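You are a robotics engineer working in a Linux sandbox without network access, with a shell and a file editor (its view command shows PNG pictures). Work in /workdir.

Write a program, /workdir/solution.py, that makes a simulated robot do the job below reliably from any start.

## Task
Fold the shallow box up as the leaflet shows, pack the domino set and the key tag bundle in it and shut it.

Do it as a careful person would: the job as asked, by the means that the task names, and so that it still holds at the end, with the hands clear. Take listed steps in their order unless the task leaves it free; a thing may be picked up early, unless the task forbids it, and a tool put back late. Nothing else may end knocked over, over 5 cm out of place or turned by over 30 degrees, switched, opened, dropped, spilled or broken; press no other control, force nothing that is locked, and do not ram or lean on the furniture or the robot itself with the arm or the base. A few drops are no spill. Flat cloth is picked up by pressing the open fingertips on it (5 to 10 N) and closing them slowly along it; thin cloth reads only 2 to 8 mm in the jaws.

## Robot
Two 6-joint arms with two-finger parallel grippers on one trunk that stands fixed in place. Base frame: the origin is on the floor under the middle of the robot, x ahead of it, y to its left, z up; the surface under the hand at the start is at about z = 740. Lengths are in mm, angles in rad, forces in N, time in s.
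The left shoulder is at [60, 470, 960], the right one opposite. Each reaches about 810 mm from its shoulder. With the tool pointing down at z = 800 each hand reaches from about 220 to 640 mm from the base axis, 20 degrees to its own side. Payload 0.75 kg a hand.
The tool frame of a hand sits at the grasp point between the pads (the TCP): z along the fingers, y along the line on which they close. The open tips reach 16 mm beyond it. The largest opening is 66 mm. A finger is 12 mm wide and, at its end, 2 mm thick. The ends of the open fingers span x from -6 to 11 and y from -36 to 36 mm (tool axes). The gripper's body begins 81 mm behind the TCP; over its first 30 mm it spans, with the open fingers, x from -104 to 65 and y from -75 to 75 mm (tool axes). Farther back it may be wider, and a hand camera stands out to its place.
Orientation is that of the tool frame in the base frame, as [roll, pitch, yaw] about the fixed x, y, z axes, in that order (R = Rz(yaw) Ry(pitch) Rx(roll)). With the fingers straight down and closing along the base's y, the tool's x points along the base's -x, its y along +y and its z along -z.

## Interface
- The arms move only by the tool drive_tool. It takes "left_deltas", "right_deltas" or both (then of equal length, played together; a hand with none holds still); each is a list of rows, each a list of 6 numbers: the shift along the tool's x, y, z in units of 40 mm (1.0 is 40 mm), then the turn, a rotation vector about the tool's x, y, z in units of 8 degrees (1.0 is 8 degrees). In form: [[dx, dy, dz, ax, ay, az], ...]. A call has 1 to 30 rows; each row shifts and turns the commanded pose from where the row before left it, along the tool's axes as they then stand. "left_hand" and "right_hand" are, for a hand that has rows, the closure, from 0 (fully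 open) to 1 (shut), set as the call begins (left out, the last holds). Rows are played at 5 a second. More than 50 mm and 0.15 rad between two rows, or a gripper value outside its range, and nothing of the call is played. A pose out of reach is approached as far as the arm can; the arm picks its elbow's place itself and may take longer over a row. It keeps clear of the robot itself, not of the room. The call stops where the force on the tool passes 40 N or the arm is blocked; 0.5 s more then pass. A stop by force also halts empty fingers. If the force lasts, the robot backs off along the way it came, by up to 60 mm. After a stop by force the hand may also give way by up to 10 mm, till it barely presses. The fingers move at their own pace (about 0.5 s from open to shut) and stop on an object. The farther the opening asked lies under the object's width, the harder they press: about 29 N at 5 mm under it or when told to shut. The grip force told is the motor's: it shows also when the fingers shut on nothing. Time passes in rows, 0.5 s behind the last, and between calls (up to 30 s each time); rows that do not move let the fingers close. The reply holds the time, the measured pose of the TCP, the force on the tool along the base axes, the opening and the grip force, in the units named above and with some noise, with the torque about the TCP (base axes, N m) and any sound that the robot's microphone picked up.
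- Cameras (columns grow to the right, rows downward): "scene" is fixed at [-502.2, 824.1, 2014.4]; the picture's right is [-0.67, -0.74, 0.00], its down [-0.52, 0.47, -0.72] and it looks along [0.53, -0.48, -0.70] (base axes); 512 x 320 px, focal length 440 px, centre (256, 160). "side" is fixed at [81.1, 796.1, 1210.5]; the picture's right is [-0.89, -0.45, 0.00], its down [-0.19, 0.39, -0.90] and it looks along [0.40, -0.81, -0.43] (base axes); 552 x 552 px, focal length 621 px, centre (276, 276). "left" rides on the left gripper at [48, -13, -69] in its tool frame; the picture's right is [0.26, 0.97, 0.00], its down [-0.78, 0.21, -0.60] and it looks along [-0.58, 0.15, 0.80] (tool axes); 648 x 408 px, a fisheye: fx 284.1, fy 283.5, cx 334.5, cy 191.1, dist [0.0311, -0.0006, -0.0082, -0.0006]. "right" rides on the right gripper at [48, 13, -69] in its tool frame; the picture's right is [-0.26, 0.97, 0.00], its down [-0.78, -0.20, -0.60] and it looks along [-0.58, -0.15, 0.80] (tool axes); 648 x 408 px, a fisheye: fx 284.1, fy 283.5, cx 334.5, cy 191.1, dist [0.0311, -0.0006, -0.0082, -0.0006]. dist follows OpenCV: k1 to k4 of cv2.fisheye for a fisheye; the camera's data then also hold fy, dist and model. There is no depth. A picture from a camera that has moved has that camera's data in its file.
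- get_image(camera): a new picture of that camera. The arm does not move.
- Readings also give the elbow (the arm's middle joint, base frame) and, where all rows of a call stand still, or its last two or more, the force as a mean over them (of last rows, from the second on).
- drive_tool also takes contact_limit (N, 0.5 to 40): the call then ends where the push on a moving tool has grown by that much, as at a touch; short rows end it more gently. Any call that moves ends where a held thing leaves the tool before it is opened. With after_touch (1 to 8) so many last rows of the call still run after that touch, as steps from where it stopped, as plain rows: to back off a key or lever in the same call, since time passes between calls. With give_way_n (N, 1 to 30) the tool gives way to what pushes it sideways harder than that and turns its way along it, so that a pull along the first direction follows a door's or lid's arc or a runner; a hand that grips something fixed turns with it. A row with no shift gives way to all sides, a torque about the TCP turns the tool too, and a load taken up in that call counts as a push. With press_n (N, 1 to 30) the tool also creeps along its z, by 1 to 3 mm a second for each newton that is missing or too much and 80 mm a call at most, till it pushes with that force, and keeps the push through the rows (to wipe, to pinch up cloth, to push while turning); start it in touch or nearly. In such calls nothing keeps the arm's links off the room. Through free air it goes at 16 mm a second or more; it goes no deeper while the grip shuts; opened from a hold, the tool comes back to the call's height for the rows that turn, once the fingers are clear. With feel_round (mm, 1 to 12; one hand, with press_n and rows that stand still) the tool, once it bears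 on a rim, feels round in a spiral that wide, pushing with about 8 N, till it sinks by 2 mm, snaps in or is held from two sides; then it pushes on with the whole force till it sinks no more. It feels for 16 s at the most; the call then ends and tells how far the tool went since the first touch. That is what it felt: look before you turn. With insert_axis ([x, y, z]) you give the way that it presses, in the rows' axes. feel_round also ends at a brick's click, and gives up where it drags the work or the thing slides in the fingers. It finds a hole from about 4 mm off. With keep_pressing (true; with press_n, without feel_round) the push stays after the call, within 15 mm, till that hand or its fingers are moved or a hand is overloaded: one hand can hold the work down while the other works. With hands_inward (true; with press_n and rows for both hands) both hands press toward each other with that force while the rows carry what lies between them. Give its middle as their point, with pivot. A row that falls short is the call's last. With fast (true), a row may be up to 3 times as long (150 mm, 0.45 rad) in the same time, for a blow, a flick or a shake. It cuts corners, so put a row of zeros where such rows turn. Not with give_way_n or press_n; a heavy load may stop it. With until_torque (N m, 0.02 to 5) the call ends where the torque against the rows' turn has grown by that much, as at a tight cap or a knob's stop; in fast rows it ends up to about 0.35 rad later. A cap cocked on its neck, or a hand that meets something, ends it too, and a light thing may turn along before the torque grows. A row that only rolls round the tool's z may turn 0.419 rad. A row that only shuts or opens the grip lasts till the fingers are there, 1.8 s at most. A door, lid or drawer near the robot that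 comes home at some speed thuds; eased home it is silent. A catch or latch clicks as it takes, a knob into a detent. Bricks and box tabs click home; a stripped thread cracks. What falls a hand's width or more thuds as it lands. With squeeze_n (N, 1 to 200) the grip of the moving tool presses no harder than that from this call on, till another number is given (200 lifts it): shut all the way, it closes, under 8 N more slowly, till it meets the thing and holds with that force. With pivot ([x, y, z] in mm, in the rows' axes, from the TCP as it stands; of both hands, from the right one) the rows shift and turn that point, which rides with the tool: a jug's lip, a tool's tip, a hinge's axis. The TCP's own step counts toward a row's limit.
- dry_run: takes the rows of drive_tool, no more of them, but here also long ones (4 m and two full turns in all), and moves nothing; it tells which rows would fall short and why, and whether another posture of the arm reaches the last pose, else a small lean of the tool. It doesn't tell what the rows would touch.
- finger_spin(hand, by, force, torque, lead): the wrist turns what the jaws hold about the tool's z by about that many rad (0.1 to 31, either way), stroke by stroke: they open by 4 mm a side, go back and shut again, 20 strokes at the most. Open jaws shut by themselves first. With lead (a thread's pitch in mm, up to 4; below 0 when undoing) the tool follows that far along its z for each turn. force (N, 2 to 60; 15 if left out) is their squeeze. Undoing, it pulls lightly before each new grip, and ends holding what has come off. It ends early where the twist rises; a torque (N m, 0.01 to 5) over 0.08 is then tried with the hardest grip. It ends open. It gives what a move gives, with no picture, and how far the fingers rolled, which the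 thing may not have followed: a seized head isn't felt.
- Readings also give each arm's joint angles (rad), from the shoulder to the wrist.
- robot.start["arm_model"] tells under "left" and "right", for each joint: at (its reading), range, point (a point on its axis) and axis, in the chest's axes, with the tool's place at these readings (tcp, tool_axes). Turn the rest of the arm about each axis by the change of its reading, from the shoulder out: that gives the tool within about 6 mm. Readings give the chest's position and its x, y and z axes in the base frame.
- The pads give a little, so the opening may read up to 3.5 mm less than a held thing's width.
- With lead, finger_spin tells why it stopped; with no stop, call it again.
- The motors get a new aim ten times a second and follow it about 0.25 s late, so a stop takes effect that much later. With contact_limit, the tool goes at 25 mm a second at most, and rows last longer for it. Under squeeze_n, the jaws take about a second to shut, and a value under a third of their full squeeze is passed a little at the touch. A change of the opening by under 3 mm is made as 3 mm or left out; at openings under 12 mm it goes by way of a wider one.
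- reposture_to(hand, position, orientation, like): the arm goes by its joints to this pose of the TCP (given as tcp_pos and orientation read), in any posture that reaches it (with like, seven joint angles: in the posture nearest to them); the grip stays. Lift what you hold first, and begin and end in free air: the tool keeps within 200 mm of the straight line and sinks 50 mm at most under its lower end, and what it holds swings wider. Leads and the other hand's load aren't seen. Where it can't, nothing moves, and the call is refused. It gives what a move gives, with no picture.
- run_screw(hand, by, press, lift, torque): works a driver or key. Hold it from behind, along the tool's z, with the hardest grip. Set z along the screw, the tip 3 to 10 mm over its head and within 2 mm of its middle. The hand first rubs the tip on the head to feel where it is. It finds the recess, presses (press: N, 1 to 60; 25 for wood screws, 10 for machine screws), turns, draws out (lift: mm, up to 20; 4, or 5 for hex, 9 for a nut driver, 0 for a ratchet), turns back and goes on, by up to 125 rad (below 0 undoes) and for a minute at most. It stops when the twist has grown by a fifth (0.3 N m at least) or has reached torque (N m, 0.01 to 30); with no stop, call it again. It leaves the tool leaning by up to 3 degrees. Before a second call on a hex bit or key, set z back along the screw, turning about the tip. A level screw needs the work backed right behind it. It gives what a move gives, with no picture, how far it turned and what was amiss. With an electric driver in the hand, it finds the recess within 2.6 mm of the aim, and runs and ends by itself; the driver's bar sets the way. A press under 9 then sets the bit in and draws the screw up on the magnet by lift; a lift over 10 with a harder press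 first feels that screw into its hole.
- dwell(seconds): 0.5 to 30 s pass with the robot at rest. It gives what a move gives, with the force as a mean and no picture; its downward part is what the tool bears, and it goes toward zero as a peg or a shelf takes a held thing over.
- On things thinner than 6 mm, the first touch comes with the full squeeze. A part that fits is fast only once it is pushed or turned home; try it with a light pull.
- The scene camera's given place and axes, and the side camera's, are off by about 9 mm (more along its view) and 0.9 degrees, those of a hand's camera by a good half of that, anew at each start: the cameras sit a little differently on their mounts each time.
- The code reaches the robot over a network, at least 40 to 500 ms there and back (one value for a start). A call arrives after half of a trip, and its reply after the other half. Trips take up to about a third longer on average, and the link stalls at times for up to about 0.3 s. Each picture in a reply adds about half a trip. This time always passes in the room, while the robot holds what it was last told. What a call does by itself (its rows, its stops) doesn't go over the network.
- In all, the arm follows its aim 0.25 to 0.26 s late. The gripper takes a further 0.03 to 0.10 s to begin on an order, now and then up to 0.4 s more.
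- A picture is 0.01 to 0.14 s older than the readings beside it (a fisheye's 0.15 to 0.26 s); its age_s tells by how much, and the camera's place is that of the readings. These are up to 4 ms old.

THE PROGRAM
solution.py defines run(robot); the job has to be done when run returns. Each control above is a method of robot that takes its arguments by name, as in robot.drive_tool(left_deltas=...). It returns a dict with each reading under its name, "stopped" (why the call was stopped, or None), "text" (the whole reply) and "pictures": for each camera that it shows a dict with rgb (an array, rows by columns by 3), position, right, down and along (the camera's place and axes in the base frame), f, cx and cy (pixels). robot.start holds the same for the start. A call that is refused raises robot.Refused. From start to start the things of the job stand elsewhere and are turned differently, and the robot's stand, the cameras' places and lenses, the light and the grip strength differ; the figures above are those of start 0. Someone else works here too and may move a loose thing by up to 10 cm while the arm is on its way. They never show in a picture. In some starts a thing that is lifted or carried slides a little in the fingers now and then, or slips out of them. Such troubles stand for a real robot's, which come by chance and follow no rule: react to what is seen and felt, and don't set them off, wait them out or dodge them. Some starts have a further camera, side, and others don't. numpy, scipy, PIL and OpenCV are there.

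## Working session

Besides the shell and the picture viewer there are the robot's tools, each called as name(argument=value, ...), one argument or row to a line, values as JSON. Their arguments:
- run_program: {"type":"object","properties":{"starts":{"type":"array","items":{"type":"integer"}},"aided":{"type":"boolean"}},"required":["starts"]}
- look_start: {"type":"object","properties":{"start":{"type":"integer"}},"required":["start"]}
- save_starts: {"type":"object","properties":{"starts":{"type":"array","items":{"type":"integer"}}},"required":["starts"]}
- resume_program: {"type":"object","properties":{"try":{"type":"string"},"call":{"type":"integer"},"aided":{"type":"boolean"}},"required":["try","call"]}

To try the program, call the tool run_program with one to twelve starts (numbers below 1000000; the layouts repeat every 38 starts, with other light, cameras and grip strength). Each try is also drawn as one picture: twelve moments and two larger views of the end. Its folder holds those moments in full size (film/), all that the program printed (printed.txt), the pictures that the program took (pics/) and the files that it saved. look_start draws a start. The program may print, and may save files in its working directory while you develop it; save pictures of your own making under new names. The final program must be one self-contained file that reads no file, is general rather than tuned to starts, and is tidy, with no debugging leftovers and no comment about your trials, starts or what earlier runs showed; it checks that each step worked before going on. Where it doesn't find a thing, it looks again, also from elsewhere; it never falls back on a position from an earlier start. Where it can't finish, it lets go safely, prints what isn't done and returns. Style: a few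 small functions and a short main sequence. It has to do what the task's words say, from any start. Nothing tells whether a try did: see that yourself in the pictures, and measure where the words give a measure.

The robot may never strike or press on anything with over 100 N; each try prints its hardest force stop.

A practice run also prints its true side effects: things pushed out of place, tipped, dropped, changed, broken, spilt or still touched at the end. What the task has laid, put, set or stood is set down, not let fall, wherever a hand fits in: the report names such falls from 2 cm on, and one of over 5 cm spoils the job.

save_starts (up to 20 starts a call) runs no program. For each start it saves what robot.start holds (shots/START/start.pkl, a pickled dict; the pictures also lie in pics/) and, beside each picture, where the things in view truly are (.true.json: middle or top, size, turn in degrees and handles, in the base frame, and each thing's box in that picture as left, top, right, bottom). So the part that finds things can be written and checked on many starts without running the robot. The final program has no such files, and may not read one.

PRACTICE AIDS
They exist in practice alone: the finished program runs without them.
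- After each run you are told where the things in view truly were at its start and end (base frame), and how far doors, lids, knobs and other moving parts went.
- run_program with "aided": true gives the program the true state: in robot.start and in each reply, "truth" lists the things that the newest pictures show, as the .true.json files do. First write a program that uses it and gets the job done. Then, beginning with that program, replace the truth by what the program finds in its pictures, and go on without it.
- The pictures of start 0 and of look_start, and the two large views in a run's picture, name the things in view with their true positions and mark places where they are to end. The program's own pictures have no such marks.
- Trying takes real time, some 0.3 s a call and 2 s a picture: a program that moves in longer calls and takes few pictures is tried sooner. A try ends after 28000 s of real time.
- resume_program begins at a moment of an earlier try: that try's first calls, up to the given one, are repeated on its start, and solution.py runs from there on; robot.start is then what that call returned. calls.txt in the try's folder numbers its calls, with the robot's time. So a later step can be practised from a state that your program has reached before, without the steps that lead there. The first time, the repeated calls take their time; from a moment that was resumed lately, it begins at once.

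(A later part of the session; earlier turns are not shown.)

```bash
cd /workdir; cat src/skills.py; cat src/main.py
```

```text
# ---------------------------------------------------------------- working the card

class Hinge:
    """A crease as a hand works it: a point on it, the way its flap points when flat, and the flap's length."""

    def __init__(self, u, v, outward, length, z=CARD / 2):
        self.origin, self.outward, self.length, self.axis = vec(u, v, z), outward, length, np.cross(outward, Z)

    def turn(self, angle):
        return turn(self.axis, angle)

    def along(self, angle):
        return self.turn(angle) @ self.outward

    def point(self, r, angle, outside=0.0):
        return self.origin + r * self.along(angle) + outside * self.along(angle - 90)

    def angle(self, p):
        """How far the flap is folded if p lies on its outer face."""
        across, up = (p - self.origin) @ -self.outward, p[2] - self.origin[2]
        return 180 - np.degrees(np.arctan2(up, across) - np.arcsin(1.5 / max(np.hypot(up, across), 2)))


def corner_towards(R, direction):
    """The end of the shut fingertips' edge that lies towards a direction."""
    return vec(8 if R[:, 0] @ direction > 0 else -5, 0, 16)


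def pin(arm, box, u, v, towards, force=21):
    """Pin the card to the table with shut fingers, the hand leaning out of the other one's way."""
    way = box.way((u, v, CARD), tool(0, 40, towards), tip())
    if arm.push[2] > 1 - force or np.linalg.norm(arm.where() - way.p) > 12:
        arm.hover(way, grip=0)
        arm.press(way, force)


def prise(arm, box, hinge, yaw, squeeze=8):
    """Break a flat crease: one fingertip pins the card behind it, the other takes the flap's edge and tips it up."""
    length, wide = hinge.length, min(OPEN, hinge.length + 17)
    inner, outer = -hinge.outward, hinge.outward

    def way(p, angle, side, width, F=-24 * Z):
        return box.way(p, hinge.turn(angle) @ tool(yaw), finger(tool(yaw), side, width + 2), F)

    def bear(p, *pose, **jaws):
        arm.go(way(p, *pose), swing=2.5, **jaws)
        p[2] -= np.clip(23 - arm.force[2], -10, 10) / 5
    lean = -313 / wide
    first = way(hinge.point(wide - 8, 0, 1.5), lean, outer, wide, 0 * Z)
    arm.hover(first, grip=wide)
    arm.press(first, 20)
    p = box.local(arm.target())
    for _ in range(14):
        if arm.torque @ box.axes @ hinge.axis < -5 * arm.force[2]:      # the weight has passed to the inner fingertip
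            break
        lean += 0.45
        bear(p, lean, outer, wide)
    p = hinge.point(-7, 0)
    p[2] = box.local(arm.target(way(p, lean, inner, wide).at))[2]
    trace(f'l{lean:.1f} F{arm.force[2]:.0f}')
    bear(p, lean, inner, length + 4, grip=length, squeeze=squeeze + 3, hold=6)
    width = arm.width
    p[:2] = box.local(arm.where(way(p, lean, inner, width).at))[:2]
    trace(f'| w{width - length:.1f} b{(hinge.origin - p) @ hinge.outward:.1f} F{arm.force[2]:.0f}')
    for angle in (6, 24, 44):
        bear(p, angle, inner, width - 1, 3 * inner - 24 * Z, grip=length - 4, squeeze=squeeze)
        trace(f'| w{arm.width - length:.1f} F{arm.force[2]:.0f}')
    dbg('prise')
    arm.go(way(p, 18, inner, width - 1, -12 * Z))
    arm.go(grip=length - 12, squeeze=5, hold=4)
    trace(f'w{arm.width - length:.1f}')
    held, p = arm.width > length - 6, box.local(arm.where())
    arm.go(way(p + Z, 18, inner, width - 1, 0 * Z), hold=1)
    arm.go(way(p + 3 * Z, 18, inner, width + 10, 0 * Z), way(p + 70 * Z, 10, inner, wide, 0 * Z), grip=wide, squeeze=200)
    return held


def sweep(arm, box, hinge, yaw, end, tilt):
    """Lift a broken flap by its edge with shut fingers, push it over to an angle and hold it there to set."""
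    length, crush = hinge.length, end > 140
    at = corner_towards(tool(yaw), -hinge.outward)

    def way(angle, down=0):
        R = hinge.turn(-tilt * np.clip((150 - angle) / 60, 0, 1)) @ tool(yaw)
        torque, depth = (22 + angle) * (1 if crush else 0.5), np.interp(angle, (0, 30, 110, 140), (8, 11, 9, 3))
        if angle < 100 - tilt:
            pull = torque / length * hinge.along(angle + 90) - 3 * np.cos(np.radians(angle)) * hinge.along(angle)
            return box.way(hinge.point(length, angle, 1.5) + depth * hinge.turn(10) @ R[:, 2], R, at, pull)
        pull = torque / (length - depth) * hinge.along(angle + 90)
        return box.way(hinge.point(length - depth, angle, 1.5), R, at, pull + down * hinge.along(255))
    first = box.local(way(18).p)
    first[2] = max(first[2], 6)
    start = first + 8 * hinge.outward
    arm.hover(way(18)._replace(p=box.world(start)), grip=0)
    arm.go(box.way(start + 12 * Z))
    arm.go(box.way(start), box.way(first), *map(way, np.linspace(24, min(end, 150), (min(end, 150) - 18) // 6)), step=8, hold=1)
    for down in range(0, 25 * crush, 4):
        arm.go(way(end, down), step=5, hold=1)
        trace(f'{hinge.angle(box.local(arm.where())):.0f}/{arm.force[2]:.0f}')
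        if hinge.angle(box.local(arm.where())) > end - 4 and down or arm.force[2] > 30:
            break
    arm.rig.wait(10)
    dbg('swept', arm)
    arm.go(*(box.way(hinge.point(length - 6, angle, 1.5), F=(angle - 90) / 20 * hinge.along(angle + 90))
             for angle in np.linspace(end - 10, 95, 5)),
           box.way(hinge.point(length - 6, min(76, end * 0.5), 3)), box.way(hinge.point(length + 45, min(84, end * 0.55), 8)))


def twist_ear(arm, box, s):
    """Pinch a front ear and twist it well past square, keeping its side upright."""
    def way(angle, side=91, height=21):
        lean, twist = turn(V, s * (90 - side)), turn(Z, -s * angle)
        return box.way(vec(76.5 * s, -78.2, 1.5) + lean @ (twist @ (-36 * V) + height * Z), lean @ twist @ tool(90 * s), tip())
    arm.hover(way(-25, 94), grip=58)
    arm.go(way(-25, 94))
    arm.go(grip=0, hold=2)
    dbg('ear', arm)
    arm.go(*map(way, np.linspace(-25, 152, 24)), swing=8, hold=1)
    arm.rig.wait(8)
    dbg('twisted', arm)
    arm.go(*map(way, np.linspace(152, 90, 9)), swing=8)
    arm.go(way(90), way(90), way(90, height=80), grip=22)


FRONT = Hinge(0, -81.6, -V, 49.9)


def on_inner_wall(r, wall, top, inner):
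    """A point on the inner wall's outer face; its angle and that of the wall's top count from the front wall."""
    return FRONT.point(49.9, wall) + 6.9 * FRONT.along(wall + top) + FRONT.point(r, wall + inner, 1.5) - FRONT.origin


def lift_front(arm, box, width):
    """Raise the front wall by the inner wall's edge, the jaws opening on the way."""
    def way(wall, width=0):
        inner = min(15 + 0.67 * wall, 42)
        tilt, depth = np.interp(wall + inner, (15, 88, 132), (-30, -25, 0)), np.interp(wall, (0, 30, 90), (6, 12, 16))
        R = FRONT.turn(tilt) @ tool()
        at_edge = on_inner_wall(47.1, wall, inner / 2, inner) + depth * FRONT.along(tilt - 63) + 2 * FRONT.along(tilt)
        on_face = on_inner_wall(47.1 - depth, wall, inner / 2, inner) + 2 * FRONT.along(wall + inner - 90)
        pull = (0.5 + wall / 60) * FRONT.along(wall + 90) - 2 * np.cos(np.radians(wall)) * FRONT.along(wall)
        blend = np.clip((wall + inner - tilt - 117) / 10, 0, 1)
        return box.way(at_edge + blend * (on_face - at_edge), R, finger(R, V, width), pull)
    start = box.local(way(0).p) - 8 * V
    arm.hover(way(0)._replace(p=box.world(start)), grip=0)
    arm.go(box.way(start + 10 * Z))
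    arm.go(box.way(start), way(0), step=5)
    arm.go(*map(way, range(3, 61, 3)))
    arm.go(*(way(wall, width) for wall in range(63, 91, 3)), grip=width)


def roll_top(arm, box):
    """Roll the wall's top over the ears, pressing close to its crease so that this is the one that gives."""
    lift_front(arm, box, 20)
    dbg('wall up', arm)
    inner, outer = (finger(tool(), side, 20) for side in (V, -V))
    arm.go(*(box.way(on_inner_wall(32, 90, 16, angle), FRONT.turn(1.25 * (45 - angle)) @ tool(), inner,
                     4 * FRONT.along(angle + 180)) for angle in (50, 55, 60, 65)), hold=1)
    for top, angle, tilt, F in ((20, 65, -33, (0, 5, -11)), (45, 90, -22, (0, 4, -11)), (70, 115, -10, (0, 2, -9)),
                                (92, 132, 0, (0, 1, -7))):
        arm.go(box.way(on_inner_wall(11, 90, top, angle), FRONT.turn(tilt) @ tool(), outer, F), step=3, swing=4, hold=1)
    arm.rig.wait(8)
    dbg('rolled', arm)
    arm.go(box.way(on_inner_wall(11, 90, 60, 95)), box.way((0, -85, 110)), step=12)


def tuck_inner_wall(arm, box):
    """Stand the front wall up with one finger, fold the inner wall down with the other and pinch them together."""
    def way(p, tilt, width, F=(0, 0, 0)):
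        return box.way(p, FRONT.turn(tilt) @ tool(), finger(tool(), -V, width), F)
    start = FRONT.point(40, 40, 5)
    arm.hover(way(start - 55 * V, -40, OPEN), grip=OPEN)
    arm.go(way(start, -40, OPEN))
    arm.go(*(way(FRONT.point(40, wall, 1.5), -40, OPEN, max(0, wall - 50) / 10 * FRONT.along(wall + 90))
             for wall in range(45, 91, 9)), hold=1)
    for width, tilt, z, down in ((55, -40, 41, 0), (45, -32, 41, 0), (42, -14, 37, 2), (38, 0, 32, 2), (33, 0, 20, 4),
                                 (33, 0, 5, 3)):
        arm.go(way((0, -83.1, z), tilt, width, (0, 1, -down)), grip=width, swing=4, step=5, hold=1)
    dbg('deep', arm)
    arm.go(way((0, -78.5, 5), 0, 0), grip=0, step=6, hold=3)
    dbg('pinched', arm)
    for squeeze in (14, 5):
        arm.go(way((0, -78.5, 5), 0, 0, -3 * Z), grip=0, squeeze=squeeze, hold=6)
    arm.go(way((0, -78.5, 6), 0, 0), grip=40, squeeze=200, hold=1)
    arm.rise(100)


def press_top(arm, box):
    """Press the front wall's top until the tabs are home in their slots."""
    p = vec(0, -76.5, 53)
    arm.hover(box.way(p, tool(90), tip()), grip=0)
    arm.go(box.way(p + 8 * Z), box.way(p), step=8)
    for force in (6, 13, 20):
        arm.go(box.way(p - force / 8 * Z, F=-force * Z), hold=2)
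    dbg('pressed', arm)
    arm.rise(100)


def clamp_front(arm, box):
    """Hold the box by its front wall."""
    if arm.push[2] > -9 or arm.push[2] < -11:
        p = vec(0, -78, 26)
        arm.hover(box.way(p, tool(), tip()), grip=36)
        arm.go(box.way(p))
        arm.go(grip=0, hold=3)
        arm.go(box.way(p, F=-10 * Z))


def unclamp(arm, box):
    arm.go(box.way((0, -78, 28)), grip=30, hold=2)
    arm.rise(90)


def push_ear(arm, box, s):
    """Push a back ear round by its top edge, well past square."""
    hinge, R, at = vec(76.5 * s, 78.2, 49), tool(90, 18, -55), vec(2.5, 0, 2)

    def way(angle, force=0):
        along, ahead = turn(Z, s * angle) @ V, turn(Z, s * (angle + 90)) @ V
        return box.way(hinge + 36 * along - 10 * ahead, R, at, force * ahead)
    arm.hover(way(-66), grip=0, height=110)
    arm.go(way(-66))
    arm.go(*(way(angle, np.clip((angle + 50) / 25, 0, 2)) for angle in range(-56, 165, 10)), way(166, 3), hold=1)
    arm.rig.wait(9)
    dbg('pushed', arm)
    arm.go(*(way(angle, (angle - 90) / 35) for angle in range(150, 80, -15)), way(85))
    arm.rise(120)


# ---------------------------------------------------------------- the lid

BACK = Hinge(0, 81.6, V, 202)      # the back wall and the lid, taken as one flap
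LID = Hinge(0, 81.6, V, 152.8, z=51.7)      # the lid on the upright back wall, shut at 180 degrees


def break_back(arm, box):
    """Lift the lid by its flap far enough for it to stay off the table."""
    def way(angle, lead=0, r=18):
        flap = angle + 66 + lead
        return box.way(BACK.point(203, angle) + r * BACK.along(flap), BACK.turn(flap - 90) @ tool(), tip())
    arm.hover(way(0, r=90), grip=36)
    arm.go(way(0))
    arm.go(grip=0, hold=2)
    arm.go(*(way(angle, angle / 8) for angle in range(4, 49, 4)))
    arm.rig.wait(6)
    dbg('lifted', arm)
    arm.go(*(way(angle, angle / 8) for angle in (40, 33, 27, 20, 14)))
    arm.go(way(14, 2), way(14, 2), way(14, 2, 70), grip=30)


def swing_lid(rig, box):
    """Raise the back wall and swing the lid most of the way over, while the front hand keeps the box from sliding."""
    R = BACK.turn(-42) @ tool(90)
    at = corner_towards(R, -V)

    def rising(angle):
        depth, blend = np.interp(angle, (7, 50, 70), (20, 22, 35)), np.clip((angle - 60) / 10, 0, 1)
        at_edge, on_face = BACK.point(202, angle) + depth * BACK.along(-116), BACK.point(202 - depth, angle, 1.5)
        pull = 0.7 * BACK.along(angle + 90) - np.cos(np.radians(angle)) * BACK.along(angle)
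        return box.way(at_edge + blend * (on_face - at_edge), R, at, pull)

    def falling(angle):
        r = 117 - 1.3 * max(0, angle - 25)
        return box.way(LID.point(r, 90 + angle, 1.5), R, at, 82 / r * LID.along(200 + 0.6 * angle))
    start = box.local(rising(12).p) + 35 * V
    rig.back.go(box.way(box.local(rig.back.where()) + vec(0, 40, 10)), box.way(start + vec(0, 15, 60), R, at),
                box.way(start), grip=0, swing=8)
    rig.back.go(*map(rising, range(12, 61, 3)))
    dbg('60', rig.back)
    unclamp(rig.front, box)
    rig.front.go(box.way((0, -135, 80), tool(0, 48, 90)))
    rig.front.go(box.way((0, -110, 30)), box.way((0, -86, 30)), grip=0)
    rig.back.go(*map(rising, range(63, 91, 3)))
    rig.back.go(*map(falling, range(5, 66, 5)))
    dbg('65', rig.back, rig.front)
    rig.front.go(box.way((0, -145, 40)), box.way((0, -150, 110)))


def tuck_flap(rig, box):
    """Cup the lid's front corner between the jaws, bend the flap in behind the front wall and lower the lid."""
    front, back, width = rig.front, rig.back, 58
    upper, lower = (finger(tool(), side, width) for side in (V, -V))

    def cup(gap, flap, outside=0, inward=0):
        p = LID.point(152.8, 180 - gap) + 24 * LID.along(180 - gap + flap) + (1.5 + outside) * LID.along(90 - gap + flap)
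        tilt = np.degrees(np.arcsin((LID.point(0, 180 - gap, 1.5) - p) @ LID.along(90 - gap) / width)) - gap
        return box.way(p + inward * V, LID.turn(tilt) @ tool(), lower, -0.4 * Z)
    first = cup(20, 64, outside=8)
    front.go(first._replace(p=first.p + 35 * Z, F=np.zeros(3)), first, grip=width)
    dbg('cup', front, back)
    back.go(box.way(box.local(back.where()) + vec(0, 10, 20)), *map(box.way, ((0, 105, 70), (0, 100, 32), (0, 85, 32))))
    back.go(box.way((0, 84, 32), F=-1.8 * V))
    inward = 5
    front.go(cup(20, 75, inward=1), cup(19, 92, inward=3), cup(18, 106, inward=inward), step=3, hold=1)
    for _ in range(6):
        short = box.local(back.where())[1] - 83.1 + box.local(cup(18, 106).p)[1] - box.local(front.where())[1]
        dbg(f'push {short:.1f}', front, back)
        if short < 1.2:
            break
        inward += 1.5 * short
        front.go(cup(18, 106, inward=inward), step=3, hold=1)
    front.go(cup(14, 106, inward=inward), cup(11, 105, inward=inward), step=3, hold=1)
    dbg('in', front, back)
    back.go(box.way((0, 84, 32), F=-0.5 * V))
    front.go(box.way(LID.point(124, 170, 1.5), None, upper, -0.5 * Z), step=4)
    dbg('free', front, back)
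    for force in (1, 2, 3, 4, 5.5, 7, 9):
        front.go(box.way(LID.point(124, 180, 1.5), F=-force * Z), step=4, hold=1)
        dbg(f'press {force}', front)
        if box.local(front.where())[2] < 52.5:
            break
    rig.wait(8)
    back.go(box.way((0, 95, 35)), box.way((0, 200, 150)))
    front.go(box.way(LID.point(124, 180, 8)), box.way((0, -60, 120)))
# ---------------------------------------------------------------- moving things

def stations(rig):
    """Where the box is to lie for its front, for its lid and for packing, so that all is in reach.

    The flaps on the near side lie either well on the table or well over its edge, where no finger catches on it."""
    x = np.clip(402, rig.edge + 86, rig.edge + 96) if rig.edge > 290 else max(410, rig.edge + 150)
    beyond = max(0, x - 400)
    return vec(x, -85 - 1.5 * beyond, 0), vec(x, -85 + 0.75 * beyond, 0), vec(400 + 0.9 * beyond, -20 + 0.3 * beyond, 0)


def touch(arm, box, end, force):
    """Press on the hand's end of the box, at a point that it can follow until the box lies at `end`."""
    leans = ((0, 25, 70), (0, 40, 55), (-40, 40, 55), (45, 25, 90))
    choices = [(vec(u, v, CARD), tool(0, tilt, -arm.side * towards))
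               for v in ((205, 245, 270) if arm.side > 0 else (-20, -50, -105)) for u, tilt, towards in leans]
    for p, R in choices:
        points = [frame.world(p) for frame in (box, end)]
        if all(arm.rig.over_table(q - 12 * U) and arm.reaches(Way(q + z * Z, R, tip(), None)) for q in points for z in (0, 90)):
            way = Way(points[0], R, tip(), 0 * Z)
            arm.hover(way, grip=0)
            arm.press(way, force)
            return p
    raise Failed('the box is out of reach')


def slide(arm, *points):
    """Draw the card along with the pressing fingertip."""
    flat, height = vec(1, 1, 0), arm.target() * Z
    path = np.array([arm.where(), *points]) * flat
    pulls = 3.5 * unit(np.diff(path, axis=0)) - 13 * Z
    arm.go(*(Way(p + height, None, None, F) for p, F in zip(path[1:], pulls)), step=10, hold=1)
    for _ in range(4):
        lag = path[-1] - arm.where() * flat
        trace(f'{I(lag[:2])} F{arm.force[2]:.0f}')
        if np.linalg.norm(lag) < 2.5:
            break
        arm.go(Way(arm.target() + 0.8 * lag, None, None, arm.push), hold=1)
    arm.bear(-4 * Z)
    arm.rise(90)


def drag(rig, box, goal):
    """Turn the box square about a fingertip of the front hand, then slide it to a place with that hand."""
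    p = touch(rig.front, box, Frame(*goal), 7)
    if abs(box.pose[2]) > 2:
        frames = [Frame(*(box.world(p) - turn(Z, yaw) @ p)[:2], yaw) for yaw in np.linspace(box.pose[2], 0, 6)]
        q = touch(rig.back, box, frames[-1], 13)
        slide(rig.back, *(frame.world(q) for frame in frames[1:]))
        rest(rig.back)
    rig.front.bear(-13 * Z)
    slide(rig.front, Frame(*goal).world(p))
    box.pose = goal.copy()


def pick_up(rig, name, place):
    """Take a thing from the table. Gives the arm and its orientation in the thing's frame."""
    arm, width = arm_for(rig, place), THINGS[name][1]
    R = grasp_tool(arm, place)
    arm.hover(place.way(12 * Z, R, tip()), grip=OPEN)
    arm.go(place.way(30 * Z))
    arm.go(place.way(12 * Z), step=9, hold=1)
    arm.go(grip=0, hold=3)
    dbg('grasp', arm)
    arm.rise(100)
    if abs(arm.width - width) > 5:
        raise Failed(f'the {name} is not in the hand')
    return arm, R


def put_down(arm, place, R, floor=0):
    p = (floor + 11) * Z
    arm.go(place.way(100 * Z, R), place.way(p + 26 * Z), swing=8)
    arm.go(place.way(p), step=6, hold=1)
    dbg('down', arm)
    arm.go(grip=arm.width + 7, hold=2)
    arm.rise(100)


# ---------------------------------------------------------------- the steps

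def free_table(rig, box):
    """The part of the table that neither the box nor the hands will pass over."""
    first, _, last = stations(rig)
    seen = np.uint8(table_map(rig)) & cv2.morphologyEx(np.uint8(table_map(rig)), cv2.MORPH_OPEN, np.ones((9, 9)))
    free, (x, y, _) = cv2.fillConvexPoly(seen, cv2.convexHull(cv2.findNonZero(seen)), 1), ROOM.points().T
    busy = np.uint8((abs(x - first[0]) < 150) & (y > first[1] - 235) & (y < last[1] + 360)).T
    for f in np.linspace(0, 1, 10):
        busy |= Box(*box.pose + f * (first - box.pose)).silhouette(vec(0, 0, 1e7), ROOM)
    return free & ~cv2.dilate(busy, np.ones((9, 9)))


def clear_table(rig, box):
    """Move the things to be packed out of the way, and into easy reach."""
    free = free_table(rig, box)
    for name, (length, width, _) in THINGS.items():
        place = find_thing(rig, name)
        arm = arm_for(rig, place)
        outline = place.world([(u * length / 2, v * width / 2, 0) for u in (-1, 0, 1) for v in (-1, 1)])
        column, row = np.int32(ROOM.pixels(outline, vec(0, 0, 1e7))).T
        dbg(f'{name} {place.pose} {free[row, column]}')
        if not free[row, column].all() or not np.allclose(grasp_tool(arm, place), GRASP):
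            spots = ROOM.points()[cv2.erode(free, np.ones((39, 21))) > 0]
            spot = Frame(*spots[np.linalg.norm(spots - vec(440, 430 * arm.side, TABLE), axis=1).argmin(), :2])
            arm, R = pick_up(rig, name, place)
            put_down(arm, spot, R)
            rig.things[name] = spot
        rest(arm)


def place(rig, box, station, arm):
    """Bring the box to one of its stations."""
    goal = stations(rig)[station]
    for _ in range(4):
        locate(arm, box)
        if np.all(abs(box.pose - goal) < (5, 10, 3.5)):
            return
        drag(rig, box, goal)
        rest(arm.other)
    raise Failed('the box does not slide into place')


def place_blank(rig, box):
    place(rig, box, 0, rig.front)


def break_front_creases(rig, box):
    for name, hinge, yaw in ((('side', 1), Hinge(76.5, -58, U, 49.8), 90), (('side', -1), Hinge(-76.5, -58, -U, 49.8), 90),
                             ('inner', Hinge(0, -138.4, -V, 47.1), 0)):
        for _ in range(3):
            held = prise(rig.front, box, hinge, yaw)
            locate(rig.front, box, {name: 17})
            if abs(box.pose[0] - stations(rig)[0][0]) > 6:
                place(rig, box, 0, rig.front)
            if held:
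                break


def raise_sides(rig, box):
    pin(rig.back, box, 0, 64, -90)
    for s in (1, -1):
        sweep(rig.front, box, Hinge(76.5 * s, -58, s * U, 49.8), 0, 163, 0)
        locate(rig.front, box, {('side', s): 96, ('front ear', s): -45, ('back ear', s): -45})


def fold_front_ears(rig, box):
    pin(rig.back, box, 0, 64, -90)
    for s in (1, -1):
        twist_ear(rig.front, box, s)
        locate(rig.front, box, {('side', s): 90, ('front ear', s): 87})


def fold_front(rig, box):
    pin(rig.back, box, 0, 64, -90)
    roll_top(rig.front, box)
    locate(rig.front, box, {'front': 52, 'top': 54, 'inner': 22})
    tuck_inner_wall(rig.front, box)
    dbg('tucked')
    press_top(rig.front, box)
    box.angles.update(top=90, inner=90)
    locate(rig.front, box, {'front': 90})


def shift_box(rig, box):
    place(rig, box, 1, rig.back)


def break_lid_creases(rig, box):
    for name, hinge, yaw in ((('wing', 1), Hinge(72, 222, U, 41.3), -90), (('wing', -1), Hinge(-72, 222, -U, 41.3), -90),
                             ('flap', Hinge(0, 284.6, V, 40.4), 0)):
        for _ in range(3):
            held = prise(rig.back, box, hinge, yaw)
            locate(rig.back, box, {name: 17})
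            if held:
                break


def raise_wings_and_flap(rig, box):
    pin(rig.front, box, -15, 155, 80)
    for s in (1, -1):
        sweep(rig.back, box, Hinge(72 * s, 245, s * U, 41.3), 0, 163, 0)
        locate(rig.back, box, {('wing', s): 103})
    sweep(rig.back, box, Hinge(0, 284.6, V, 40.4), 90, 108, 20)
    locate(rig.back, box, {'flap': 66})


def fold_back_ears(rig, box):
    place(rig, box, 2, rig.back)
    clamp_front(rig.front, box)
    for s in (1, -1):
        push_ear(rig.back, box, s)
    locate(rig.back, box, {('back ear', 1): 103, ('back ear', -1): 103})
    unclamp(rig.front, box)


def pack_things(rig, box):
    for arm in rig.arms:
        rest(arm)
    for name, (_, width, _) in THINGS.items():
        place = find_thing(rig, name)
        arm, R = pick_up(rig, name, place)
        v = 54 - width / 2 if arm is rig.back else width / 2 - 46.5
        put_down(arm, Frame(*box.world(v * V)[:2], box.pose[2]), R, CARD)
        rest(arm)


def shut_lid(rig, box):
    locate(rig.back, box)
    clamp_front(rig.front, box)
    break_back(rig.back, box)
    swing_lid(rig, box)
    tuck_flap(rig, box)
    for arm in rig.arms:
        rest(arm)
    rig.wait(10)
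    dbg('end')


STEPS = (clear_table, place_blank, break_front_creases, raise_sides, fold_front_ears, fold_front, shift_box,
         break_lid_creases, raise_wings_and_flap, fold_back_ears, pack_things, shut_lid)
```

```bash
cd /workdir; cat src/vision.py; cat src/look.py
```

```text
# ---------------------------------------------------------------- the box

CARD = 3.0
THINGS = {'domino set': (110, 45, 26), 'key tag bundle': (100, 40, 25)}
Panel = namedtuple('Panel', 'parent crease outward corners')


def blank():
    """The panels of the flat blank, parents first. Paired ones carry the sign of their u."""
    def whole(*half):
        return [*half, *((-u, v) for u, v in reversed(half))]
    panels = {
        'base': Panel(None, (0, 0), V, whole((76.5, -81.6), (76.5, 81.6))),
        'front': Panel('base', (0, -81.6), -V, whole((77.7, -131.5), (77.7, -81.6))),
        'top': Panel('front', (0, -131.5), -V, whole((73.7, -138.4), (73.7, -131.5))),
        'inner': Panel('top', (0, -138.4), -V, whole((25, -185.5), (28, -188.7), (55, -188.7), (58, -185.5),
                                                     (70.5, -185.5), (73.5, -138.4))),
        'back': Panel('base', (0, 81.6), V, whole((75.5, 81.6), (75.5, 131.8))),
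        'lid': Panel('back', (0, 131.8), V, whole((72, 131.8), (72, 284.6))),
        'flap': Panel('lid', (0, 284.6), V, whole((67.5, 284.6), (54, 325)))}
    for s in (1, -1):
        def half(*corners):
            return [(s * u, v) for u, v in corners][::s]
        panels['side', s] = Panel('base', (76.5 * s, 0), s * U, half(
            (76.5, -78.2), (126.3, -78.2), (126.3, 78.2), (76.5, 78.2)))
        panels['front ear', s] = Panel(('side', s), (0, -78.2), -V, half(
            (79, -137.3), (114, -137.3), (124.5, -117), (124.5, -78.2), (79, -78.2)))
        panels['back ear', s] = Panel(('side', s), (0, 78.2), V, half(
            (79, 78.2), (124.5, 78.2), (124.5, 116), (115, 135.6), (79, 135.6)))
        panels['wing', s] = Panel('lid', (72 * s, 0), s * U, half(
            (72, 138.5), (80, 141), (88, 146), (94, 152), (104, 167), (113.3, 183), (113.3, 261), (72, 277)))
    return panels


def rim(corners):
    """Points along an outline on the card's two faces, and the outward direction at each."""
    points, normals = [], []
    for a, b in zip(np.array(corners, float), np.roll(corners, -1, 0)):
        length = np.linalg.norm(b - a)
        for d in np.arange(2.5, length - 2, 4):
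            points.append([[*a + (b - a) * d / length, z] for z in (0, CARD)])
            normals.append([(b - a)[1] / length, (a - b)[0] / length, 0])
    return np.array(points), np.array(normals)


PANELS = blank()
RIMS = {name: rim(panel.corners) for name, panel in PANELS.items()}


class Box(Frame):
    """Where the box lies and how far each of its creases is folded."""

    def __init__(self, *pose):
        super().__init__(*pose)
        self.angles = dict.fromkeys(PANELS, 0.0)

    def placements(self):
        placed = {None: (self.axes, self.world(np.zeros(3)))}
        for name, panel in PANELS.items():
            (R, t), crease = placed[panel.parent], vec(*panel.crease, CARD / 2)
            fold = R @ turn((panel.outward[1], -panel.outward[0], 0), self.angles[name])
            placed[name] = fold, t + (R - fold) @ crease
        return [(name, *placed[name]) for name in PANELS]

    def edges(self):
        """Points on the panels' edges, with the directions outward and along the edge."""
        parts = [(RIMS[name][0] @ R.T + t, RIMS[name][1] @ R.T, np.cross(Z, RIMS[name][1]) @ R.T)
                 for name, R, t in self.placements()]
        return [np.concatenate(part) for part in zip(*parts)]

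    def silhouette(self, eye, grid):
        """The part of the table that the box hides from an eye."""
        mask = np.zeros(grid.shape, np.uint8)
        for name, R, t in self.placements():
            corners = np.array([(u, v, z) for u, v in PANELS[name].corners for z in (0, CARD)]) @ R.T + t
            cv2.fillConvexPoly(mask, cv2.convexHull(np.int32(grid.pixels(corners, eye) * 16)), 1, shift=4)
        return mask


# ---------------------------------------------------------------- seeing

class Grid:
    """A map of the table: rows along x, columns along y."""

    def __init__(self, centre, half, cell):
        self.corner, self.cell = np.subtract(centre[:2], half), cell
        self.shape = tuple(int(2 * h / cell) + 1 for h in half)

    def points(self, height=0):
        xy = np.moveaxis(np.indices(self.shape), 0, -1) * self.cell + self.corner
        return np.dstack([xy, np.full(self.shape, TABLE + height)])

    def pixels(self, points, eye):
        """Column and row of the places that lie behind the points, seen from the eye."""
        scale = (eye[2] - TABLE) / np.maximum(eye[2] - points[..., 2:], 10)
        return ((eye[:2] + (points[..., :2] - eye[:2]) * scale - self.corner) / self.cell)[..., ::-1]


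ROOM = Grid((500, 0), (340, 700), 4)


class View:
    """A hand camera's picture. Its pixels are sorted by their colour relative to the blue table's."""

    def __init__(self, arm, joints, picture):
        self.arm, self.joints, self.lens = arm, joints, picture
        rgb = cv2.GaussianBlur(picture['rgb'].astype(np.float32), (0, 0), 0.8) + 4
        log = np.log(rgb)
        colour = np.dstack([log[..., 0] - log[..., 1], log[..., 1] - log[..., 2], log.max(2)])
        blue = (log[..., 2] - log[..., 0] > 0.2) & (rgb.max(2) > 70)
        if blue.sum() < 2000:
            raise Failed('the table is not in view')
        red, yellow, light = np.moveaxis(colour - np.median(colour[blue], 0), 2, 0)
        self.table = (red + yellow < 0.3) & (light > -0.9)
        self.card = (red + yellow > 0.74) & (red < 0.8) & (light > -1.0)
        self.colours = {'domino set': (yellow > 0.57) & (red < 0.6) & (light > -0.6),
                        'key tag bundle': (red > 0.9) & (light > -0.8)}
        self.warmth = rgb[..., 0] - rgb[..., 2]

    @classmethod
    def take(cls, arm):
        arm.rig.wait(0.5)
        return cls(arm, arm.joints, arm.rig.robot.get_image(camera=arm.name)['pictures'][arm.name])

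    @property
    def camera(self):
        return self.arm.camera(self.joints)

    def sample(self, image, points, camera=None):
        """What an image of this view holds at an array of points in the room."""
        (eye, axes), lens = camera or self.camera, self.lens
        x, y, z = np.moveaxis((points - eye) @ axes, -1, 0)
        r = np.hypot(x, y) + 1e-9
        angle = np.minimum(np.arctan2(r, z), 1.4)
        scale = angle * np.polyval([*lens['dist'][::-1], 1], angle ** 2) / r
        return cv2.remap(np.float32(image), np.float32(lens['f'] * x * scale + lens['cx']),
                         np.float32(lens['fy'] * y * scale + lens['cy']), cv2.INTER_LINEAR)

    def table_outline(self, grid):
        solid = cv2.erode(np.uint8(self.sample(self.table, grid.points()) > 0.9), np.ones((3, 3)), iterations=2)
        return cv2.fillConvexPoly(solid, cv2.convexHull(cv2.findNonZero(solid)), 1) if solid.any() else solid

    def evidence(self, grid):
        """A map with 1 where card shows within the table's outline, -1 where the table shows, else 0."""
        table, card = (self.sample(image, grid.points()) for image in (self.table, self.card))
        return card * (self.table_outline(grid) | self.arm.rig.over_table(grid.points())) - table

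    def search(self, box, shift, swing, step=4):
        """Put the box where its silhouette agrees best with the picture, within a shift and swing of its place."""
        evidence, found = cv2.copyMakeBorder(self.evidence(ROOM), 85, 85, 85, 85, cv2.BORDER_CONSTANT), []
        near = np.uint8(np.linalg.norm(ROOM.points()[..., :2] - box.pose[:2], axis=2) < shift)
        for box.pose[2] in box.pose[2] + np.arange(-swing, swing + 1, step):
            shape = box.silhouette(self.camera[0], Grid(box.pose, (340, 340), ROOM.cell))
            _, score, _, at = cv2.minMaxLoc(cv2.matchTemplate(evidence, np.float32(shape), cv2.TM_CCORR), near)
            found.append((score, *ROOM.corner + vec(*at[::-1]) * ROOM.cell, box.pose[2]))
        box.pose = vec(*max(found)[1:])

    def scan(self, box, name, before):
        """Set a crease back from its expected angle towards its former one, if that agrees better with the picture."""
        grid, expected, scores = Grid(box.pose, (260, 380), 2), box.angles[name], {}
        evidence = self.evidence(grid)
        for angle in np.linspace(before, expected, 12):
            box.angles[name] = angle
            scores[angle] = (box.silhouette(self.camera[0], grid) * evidence).sum() - 0.6 * abs(angle - expected)
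        box.angles[name] = max(scores, key=scores.get)

    def fit(self, box, changed):
        """Fit the box's place and angles to its outline. Tells whether they agree."""
        names = [name for name in PANELS if name in changed or box.angles[name]]

        def residuals(x):
            box.pose = x[:3]
            box.angles.update(zip(names, x[3:]))
            return misses(box.edges()[0][index], planes, camera)
        x = prior = np.r_[box.pose, [box.angles[name] for name in names]]
        camera, spread = self.camera, np.r_[30, 30, 10, [12 if name in changed else 1.5 for name in names]]
        for reach in (14, 8, 4, 3):
            index, planes, share = self.match(box, reach)
            x = robust_fit(residuals, x, spread, reach / 4, prior)
            residuals(x)
        return share > 0.75 and len(planes) > 50

    def find(self, name, floor=0):
        """The place of a thing to be packed, its u along its length, or None; and whether all of it shows."""
        (length, width, height), grid = THINGS[name], Grid((500, 0), (280, 680), 2)
        levels = (height,) if name == 'key tag bundle' else (2, height)
        mask = np.all([self.sample(self.colours[name], grid.points(floor + z)) > 0.5 for z in levels], 0)
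        mask = cv2.morphologyEx(np.uint8(mask), cv2.MORPH_CLOSE, np.ones((5, 5))) * self.table_outline(grid)
        mask = cv2.morphologyEx(mask, cv2.MORPH_OPEN, np.ones((7, 7)))
        points = grid.points()[..., :2]
        middle = points.reshape(-1, 2)[cv2.GaussianBlur(np.float32(mask), (0, 0), 15).argmax()]
        points = points[(mask > 0) & (np.linalg.norm(points - middle, axis=2) < 90)]
        if len(points) < 120:
            return None, False
        centre, sides, yaw = cv2.minAreaRect(np.float32(points))
        whole = abs(max(sides) + 2 - length) < 8 and abs(min(sides) + 2 - width) < 10
        return Frame(*centre, (yaw + 90 * (sides[0] > sides[1])) % 180 - 90), whole

    def match(self, box, reach, camera=None):
        """Find the box's outline against the table, up to reach mm from where it should be.

        Gives the edge points found, the plane of sight that each lies in (camera axes) and the share found."""
        eye, axes = camera or self.camera
        points, outward, along = box.edges()
        normals = unit(np.cross(points[:, 0] - eye, along))
        normals *= np.sign((normals * outward).sum(1, keepdims=True))
        face = ((points[:, 1] - points[:, 0]) * normals).sum(1) > 0
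        points, grid = points[np.arange(len(face)), face * 1], Grid(box.pose, (400, 400), 1)
        column, row = np.clip(np.rint(grid.pixels(points + 3 * normals, eye)), 0, 800).astype(int).T
        index = np.flatnonzero(box.silhouette(eye, grid)[row, column] == 0)
        steps = np.arange(-reach - 3, reach + 3.1, 0.5)
        lines = points[index, None] + normals[index, None] * steps[:, None]
        card, table, warmth = (self.sample(image, lines, (eye, axes)) for image in (self.card, self.table, self.warmth))
        drop = (warmth[:, 4:-8] - warmth[:, 8:-4]) * (card[:, :-12] > 0.5) * (table[:, 12:] > 0.5)
        seen = drop.max(1) > 4
        wrong = (table.min(1) > 0.5) | (card.min(1) > 0.5) & self.arm.rig.over_table(lines[:, -1])
        rays = lines[np.arange(len(index)), drop.argmax(1) + 6] - eye
        planes = unit(np.cross(rays, along[index])) * 200 / np.linalg.norm(rays, axis=1, keepdims=True)
        return (index[seen], face[index][seen] * 1), planes[seen] @ axes, seen.sum() / max((seen | wrong).sum(), 1)


def misses(points, planes, camera):
    """How far points lie off their planes of sight, as if seen from 200 mm."""
    return ((points - camera[0]) @ camera[1] * planes).sum(1)


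def robust_fit(residuals, x, spread, scale, prior=None):
    """Gauss-Newton with Cauchy weights; x is drawn towards the prior by its spread."""
    prior = x if prior is None else prior
    for _ in range(4):
        r = residuals(x)
        J = np.array([residuals(x + d) - r for d in np.eye(len(x)) * 0.01]).T * 100
        weighted = J.T * 0.1 / (1 + (r / scale) ** 2)
        x = x - np.linalg.solve(weighted @ J + np.diag(spread ** -2.0), weighted @ r + (x - prior) / spread ** 2)
    return x


def align(view, box):
    """Match the flat blank in a view whose camera is not calibrated yet."""
    box, x = Box(*box.pose), np.zeros(6)
    view.search(box, 70, 12)
    points, (eye, axes) = box.edges()[0], view.camera

    def camera(x):
        return eye + x[:3], turn(x[3:]) @ axes
    for reach in (20, 12, 8, 5, 3, 3):
        index, planes, share = view.match(box, reach, camera(x))
        x = robust_fit(lambda x: misses(points[index], planes, camera(x)), x, vec(30, 30, 10, 5, 5, 5), reach / 4, 0 * x)
    return (view, index, planes) if share > 0.8 and len(planes) > 80 else None


def calibrate(rig, box, matches):
    """Fit both arms' errors and the blank's place to all matches. Gives each view's typical miss."""
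    def residuals(x):
        box.pose, rig.front.errors, rig.back.errors = x[:3], x[3:18], x[18:]
        points = box.edges()[0]
        return [misses(points[index], planes, view.camera) for view, index, planes in matches]
    x = prior = np.r_[box.pose, np.zeros(30)]
    spread = np.r_[50, 50, 10, ([1, 1, 1, 2, 2, 3] + [4] * 3 + [0.5] * 3 + [1.5] * 3) * 2]
    for scale in (20, 5, 1.5):
        x = robust_fit(lambda x: np.concatenate(residuals(x)), x, spread, scale, prior)
    return np.array([np.median(abs(r)) for r in residuals(x)])


# ---------------------------------------------------------------- finding things

WORLD, GRASP = Frame(), tool(0, 10)


def rest(arm):
    """Take a hand out of the way, high over its own end of the table."""
    arm.rise(120)
    arm.jump(WORLD.way((310, 400 * arm.side, 250), tool(), tip()))


def vantage(arm, target, R, distance):
    """The hand's place from which its camera sees a point clear of the fingers."""
    return Way(target - R @ (distance * vec(-0.3, 0.1 * arm.side, 0.95)), R, arm.mount[0], np.zeros(3))


def look_from(arm, way):
    arm.jump(way)
    return View.take(arm)


def find_blank(rig):
    """Find the blank roughly, and mirror the world if its lid lies on the right."""
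    for arm in rig.arms:
        arm.go(grip=0, squeeze=200)
        rest(arm)
    for side, y in ((0, -40), (1, 40), (0, -200), (1, 200)):
        arm, box = rig.arms[side], Box(450, 0, 0)
        view = look_from(arm, WORLD.way((290, y, 290), tool(), tip()))
        rest(arm)
        view.search(box, 400, 180)
        if align(view, box):
            if abs(box.pose[2]) > 90:
                rig.face(-rig.mirror[1])
                box.pose = vec(box.pose[0], -box.pose[1], (-box.pose[2]) % 360 - 180)
            return box
    raise Failed('the blank was not found')


def survey(rig):
    """Calibrate both arms and their cameras on the flat blank, and map the table."""
    postures = ((0, 0, 0), (0, 35, -90), (-80, 0, 0), (-80, 35, 90), (0, 35, 90), (40, 40, 20), (90, 35, 0),
                (90, 0, 0), (90, 25, 180), (165, 20, 0))
    for distance in (250, 280, 230):
        box, matches, rig.views = find_blank(rig), [], []
        for arm in rig.arms:
            s, target = -arm.side, box.world((0, 70 + 160 * arm.side, 0))
            target[0] = np.clip(target[0], 400, 440)
            ways = [vantage(arm, target, tool(s * yaw, tilt, s * towards), distance) for yaw, tilt, towards in postures]
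            views = [look_from(arm, way) for way in ways if arm.reaches(way)]
            matches += filter(None, (align(view, box) for view in views))
            rest(arm)
            rig.views += [*views, View.take(arm)]
        if matches:
            calibrate(rig, box, matches)
            matches = [(view, *match[:2]) for view in rig.views if len((match := view.match(box, 6))[1]) > 30]
        if all(sum(view.arm is arm for view, _, _ in matches) >= 6 for arm in rig.arms):
            if calibrate(rig, box, matches).max() < 1.2:
                rig.edge = ROOM.points()[(table_map(rig).sum(1) > 60).argmax(), 0, 0]
                for arm in rig.arms:
                    arm.resync()
                return box
    raise Failed('the cameras could not be calibrated on the blank')


def table_map(rig):
    return np.any([view.sample(view.table, ROOM.points()) > 0.9 for view in rig.views], 0)


def locate(arm, box, expect={}):
    """Measure where the box lies and how far the creases in `expect` have been folded."""
    pose, before = box.pose, dict(box.angles)
    v = -50 if arm is arm.rig.front else 235
    for u, shift, z in ((-60, 0, 140), (-70, 40, 220), (-30, -30, 180)):
        arm.hover(Frame(*pose).way((u, v + shift * arm.side, 0), tool(), tip()), OPEN, z)
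        view = View.take(arm)
        for moved in (False, True):
            box.pose, box.angles = pose.copy(), {**before, **expect}
            if moved:
                view.search(box, 130, 40)
            for name in expect:
                view.scan(box, name, before[name])
            if view.fit(box, expect):
                return
    box.pose, box.angles = pose, before
    raise Failed('the box was not found as expected')


def arm_for(rig, place):
    return rig.arms[int(place.pose[1] > 0)]


def grasp_tool(arm, place):
    """The hand's orientation for taking a thing across its width, leaning outward if the thing lies far off."""
    heading = np.degrees(np.arctan2(*(place.world(0 * Z) - arm.shoulder)[1::-1])) - place.pose[2]
    choices = [turn(turn(Z, heading) @ -V, tilt) @ GRASP for tilt in range(0, 41, 4)]
    return next((R for R in choices if all(arm.reaches(place.way(z * Z, R, tip())) for z in (12, 110))), choices[-1])


def look_down(arm, place, height):
    """Look at a place between the open fingers."""
    way = place.way((22 - 0.39 * height) * U, grasp_tool(arm, place), tip())
    arm.hover(way, OPEN, height)
    return View.take(arm)


def find_thing(rig, name):
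    """Look for a thing where it was last seen, then all over the table. The hand ends up over it."""
    spots = [Frame(x, y * side) for x, y in ((460, 380), (600, 330), (580, 500), (430, 180)) for side in (-1, 1)]
    for place in filter(None, [rig.things.get(name), *spots]):
        for height in (230, 110, 110, 150, 110)[place not in spots:]:
            arm, last = arm_for(rig, place), place
            place, whole = look_down(arm, place, height).find(name)
            if not place or arm_for(rig, place) is not arm:
                break
            if whole and height < 200 and np.linalg.norm((place.pose - last.pose)[:2]) < 25:
                rig.things[name] = place
                return place
        rest(arm)
    raise Failed(f'the {name} was not found')
```

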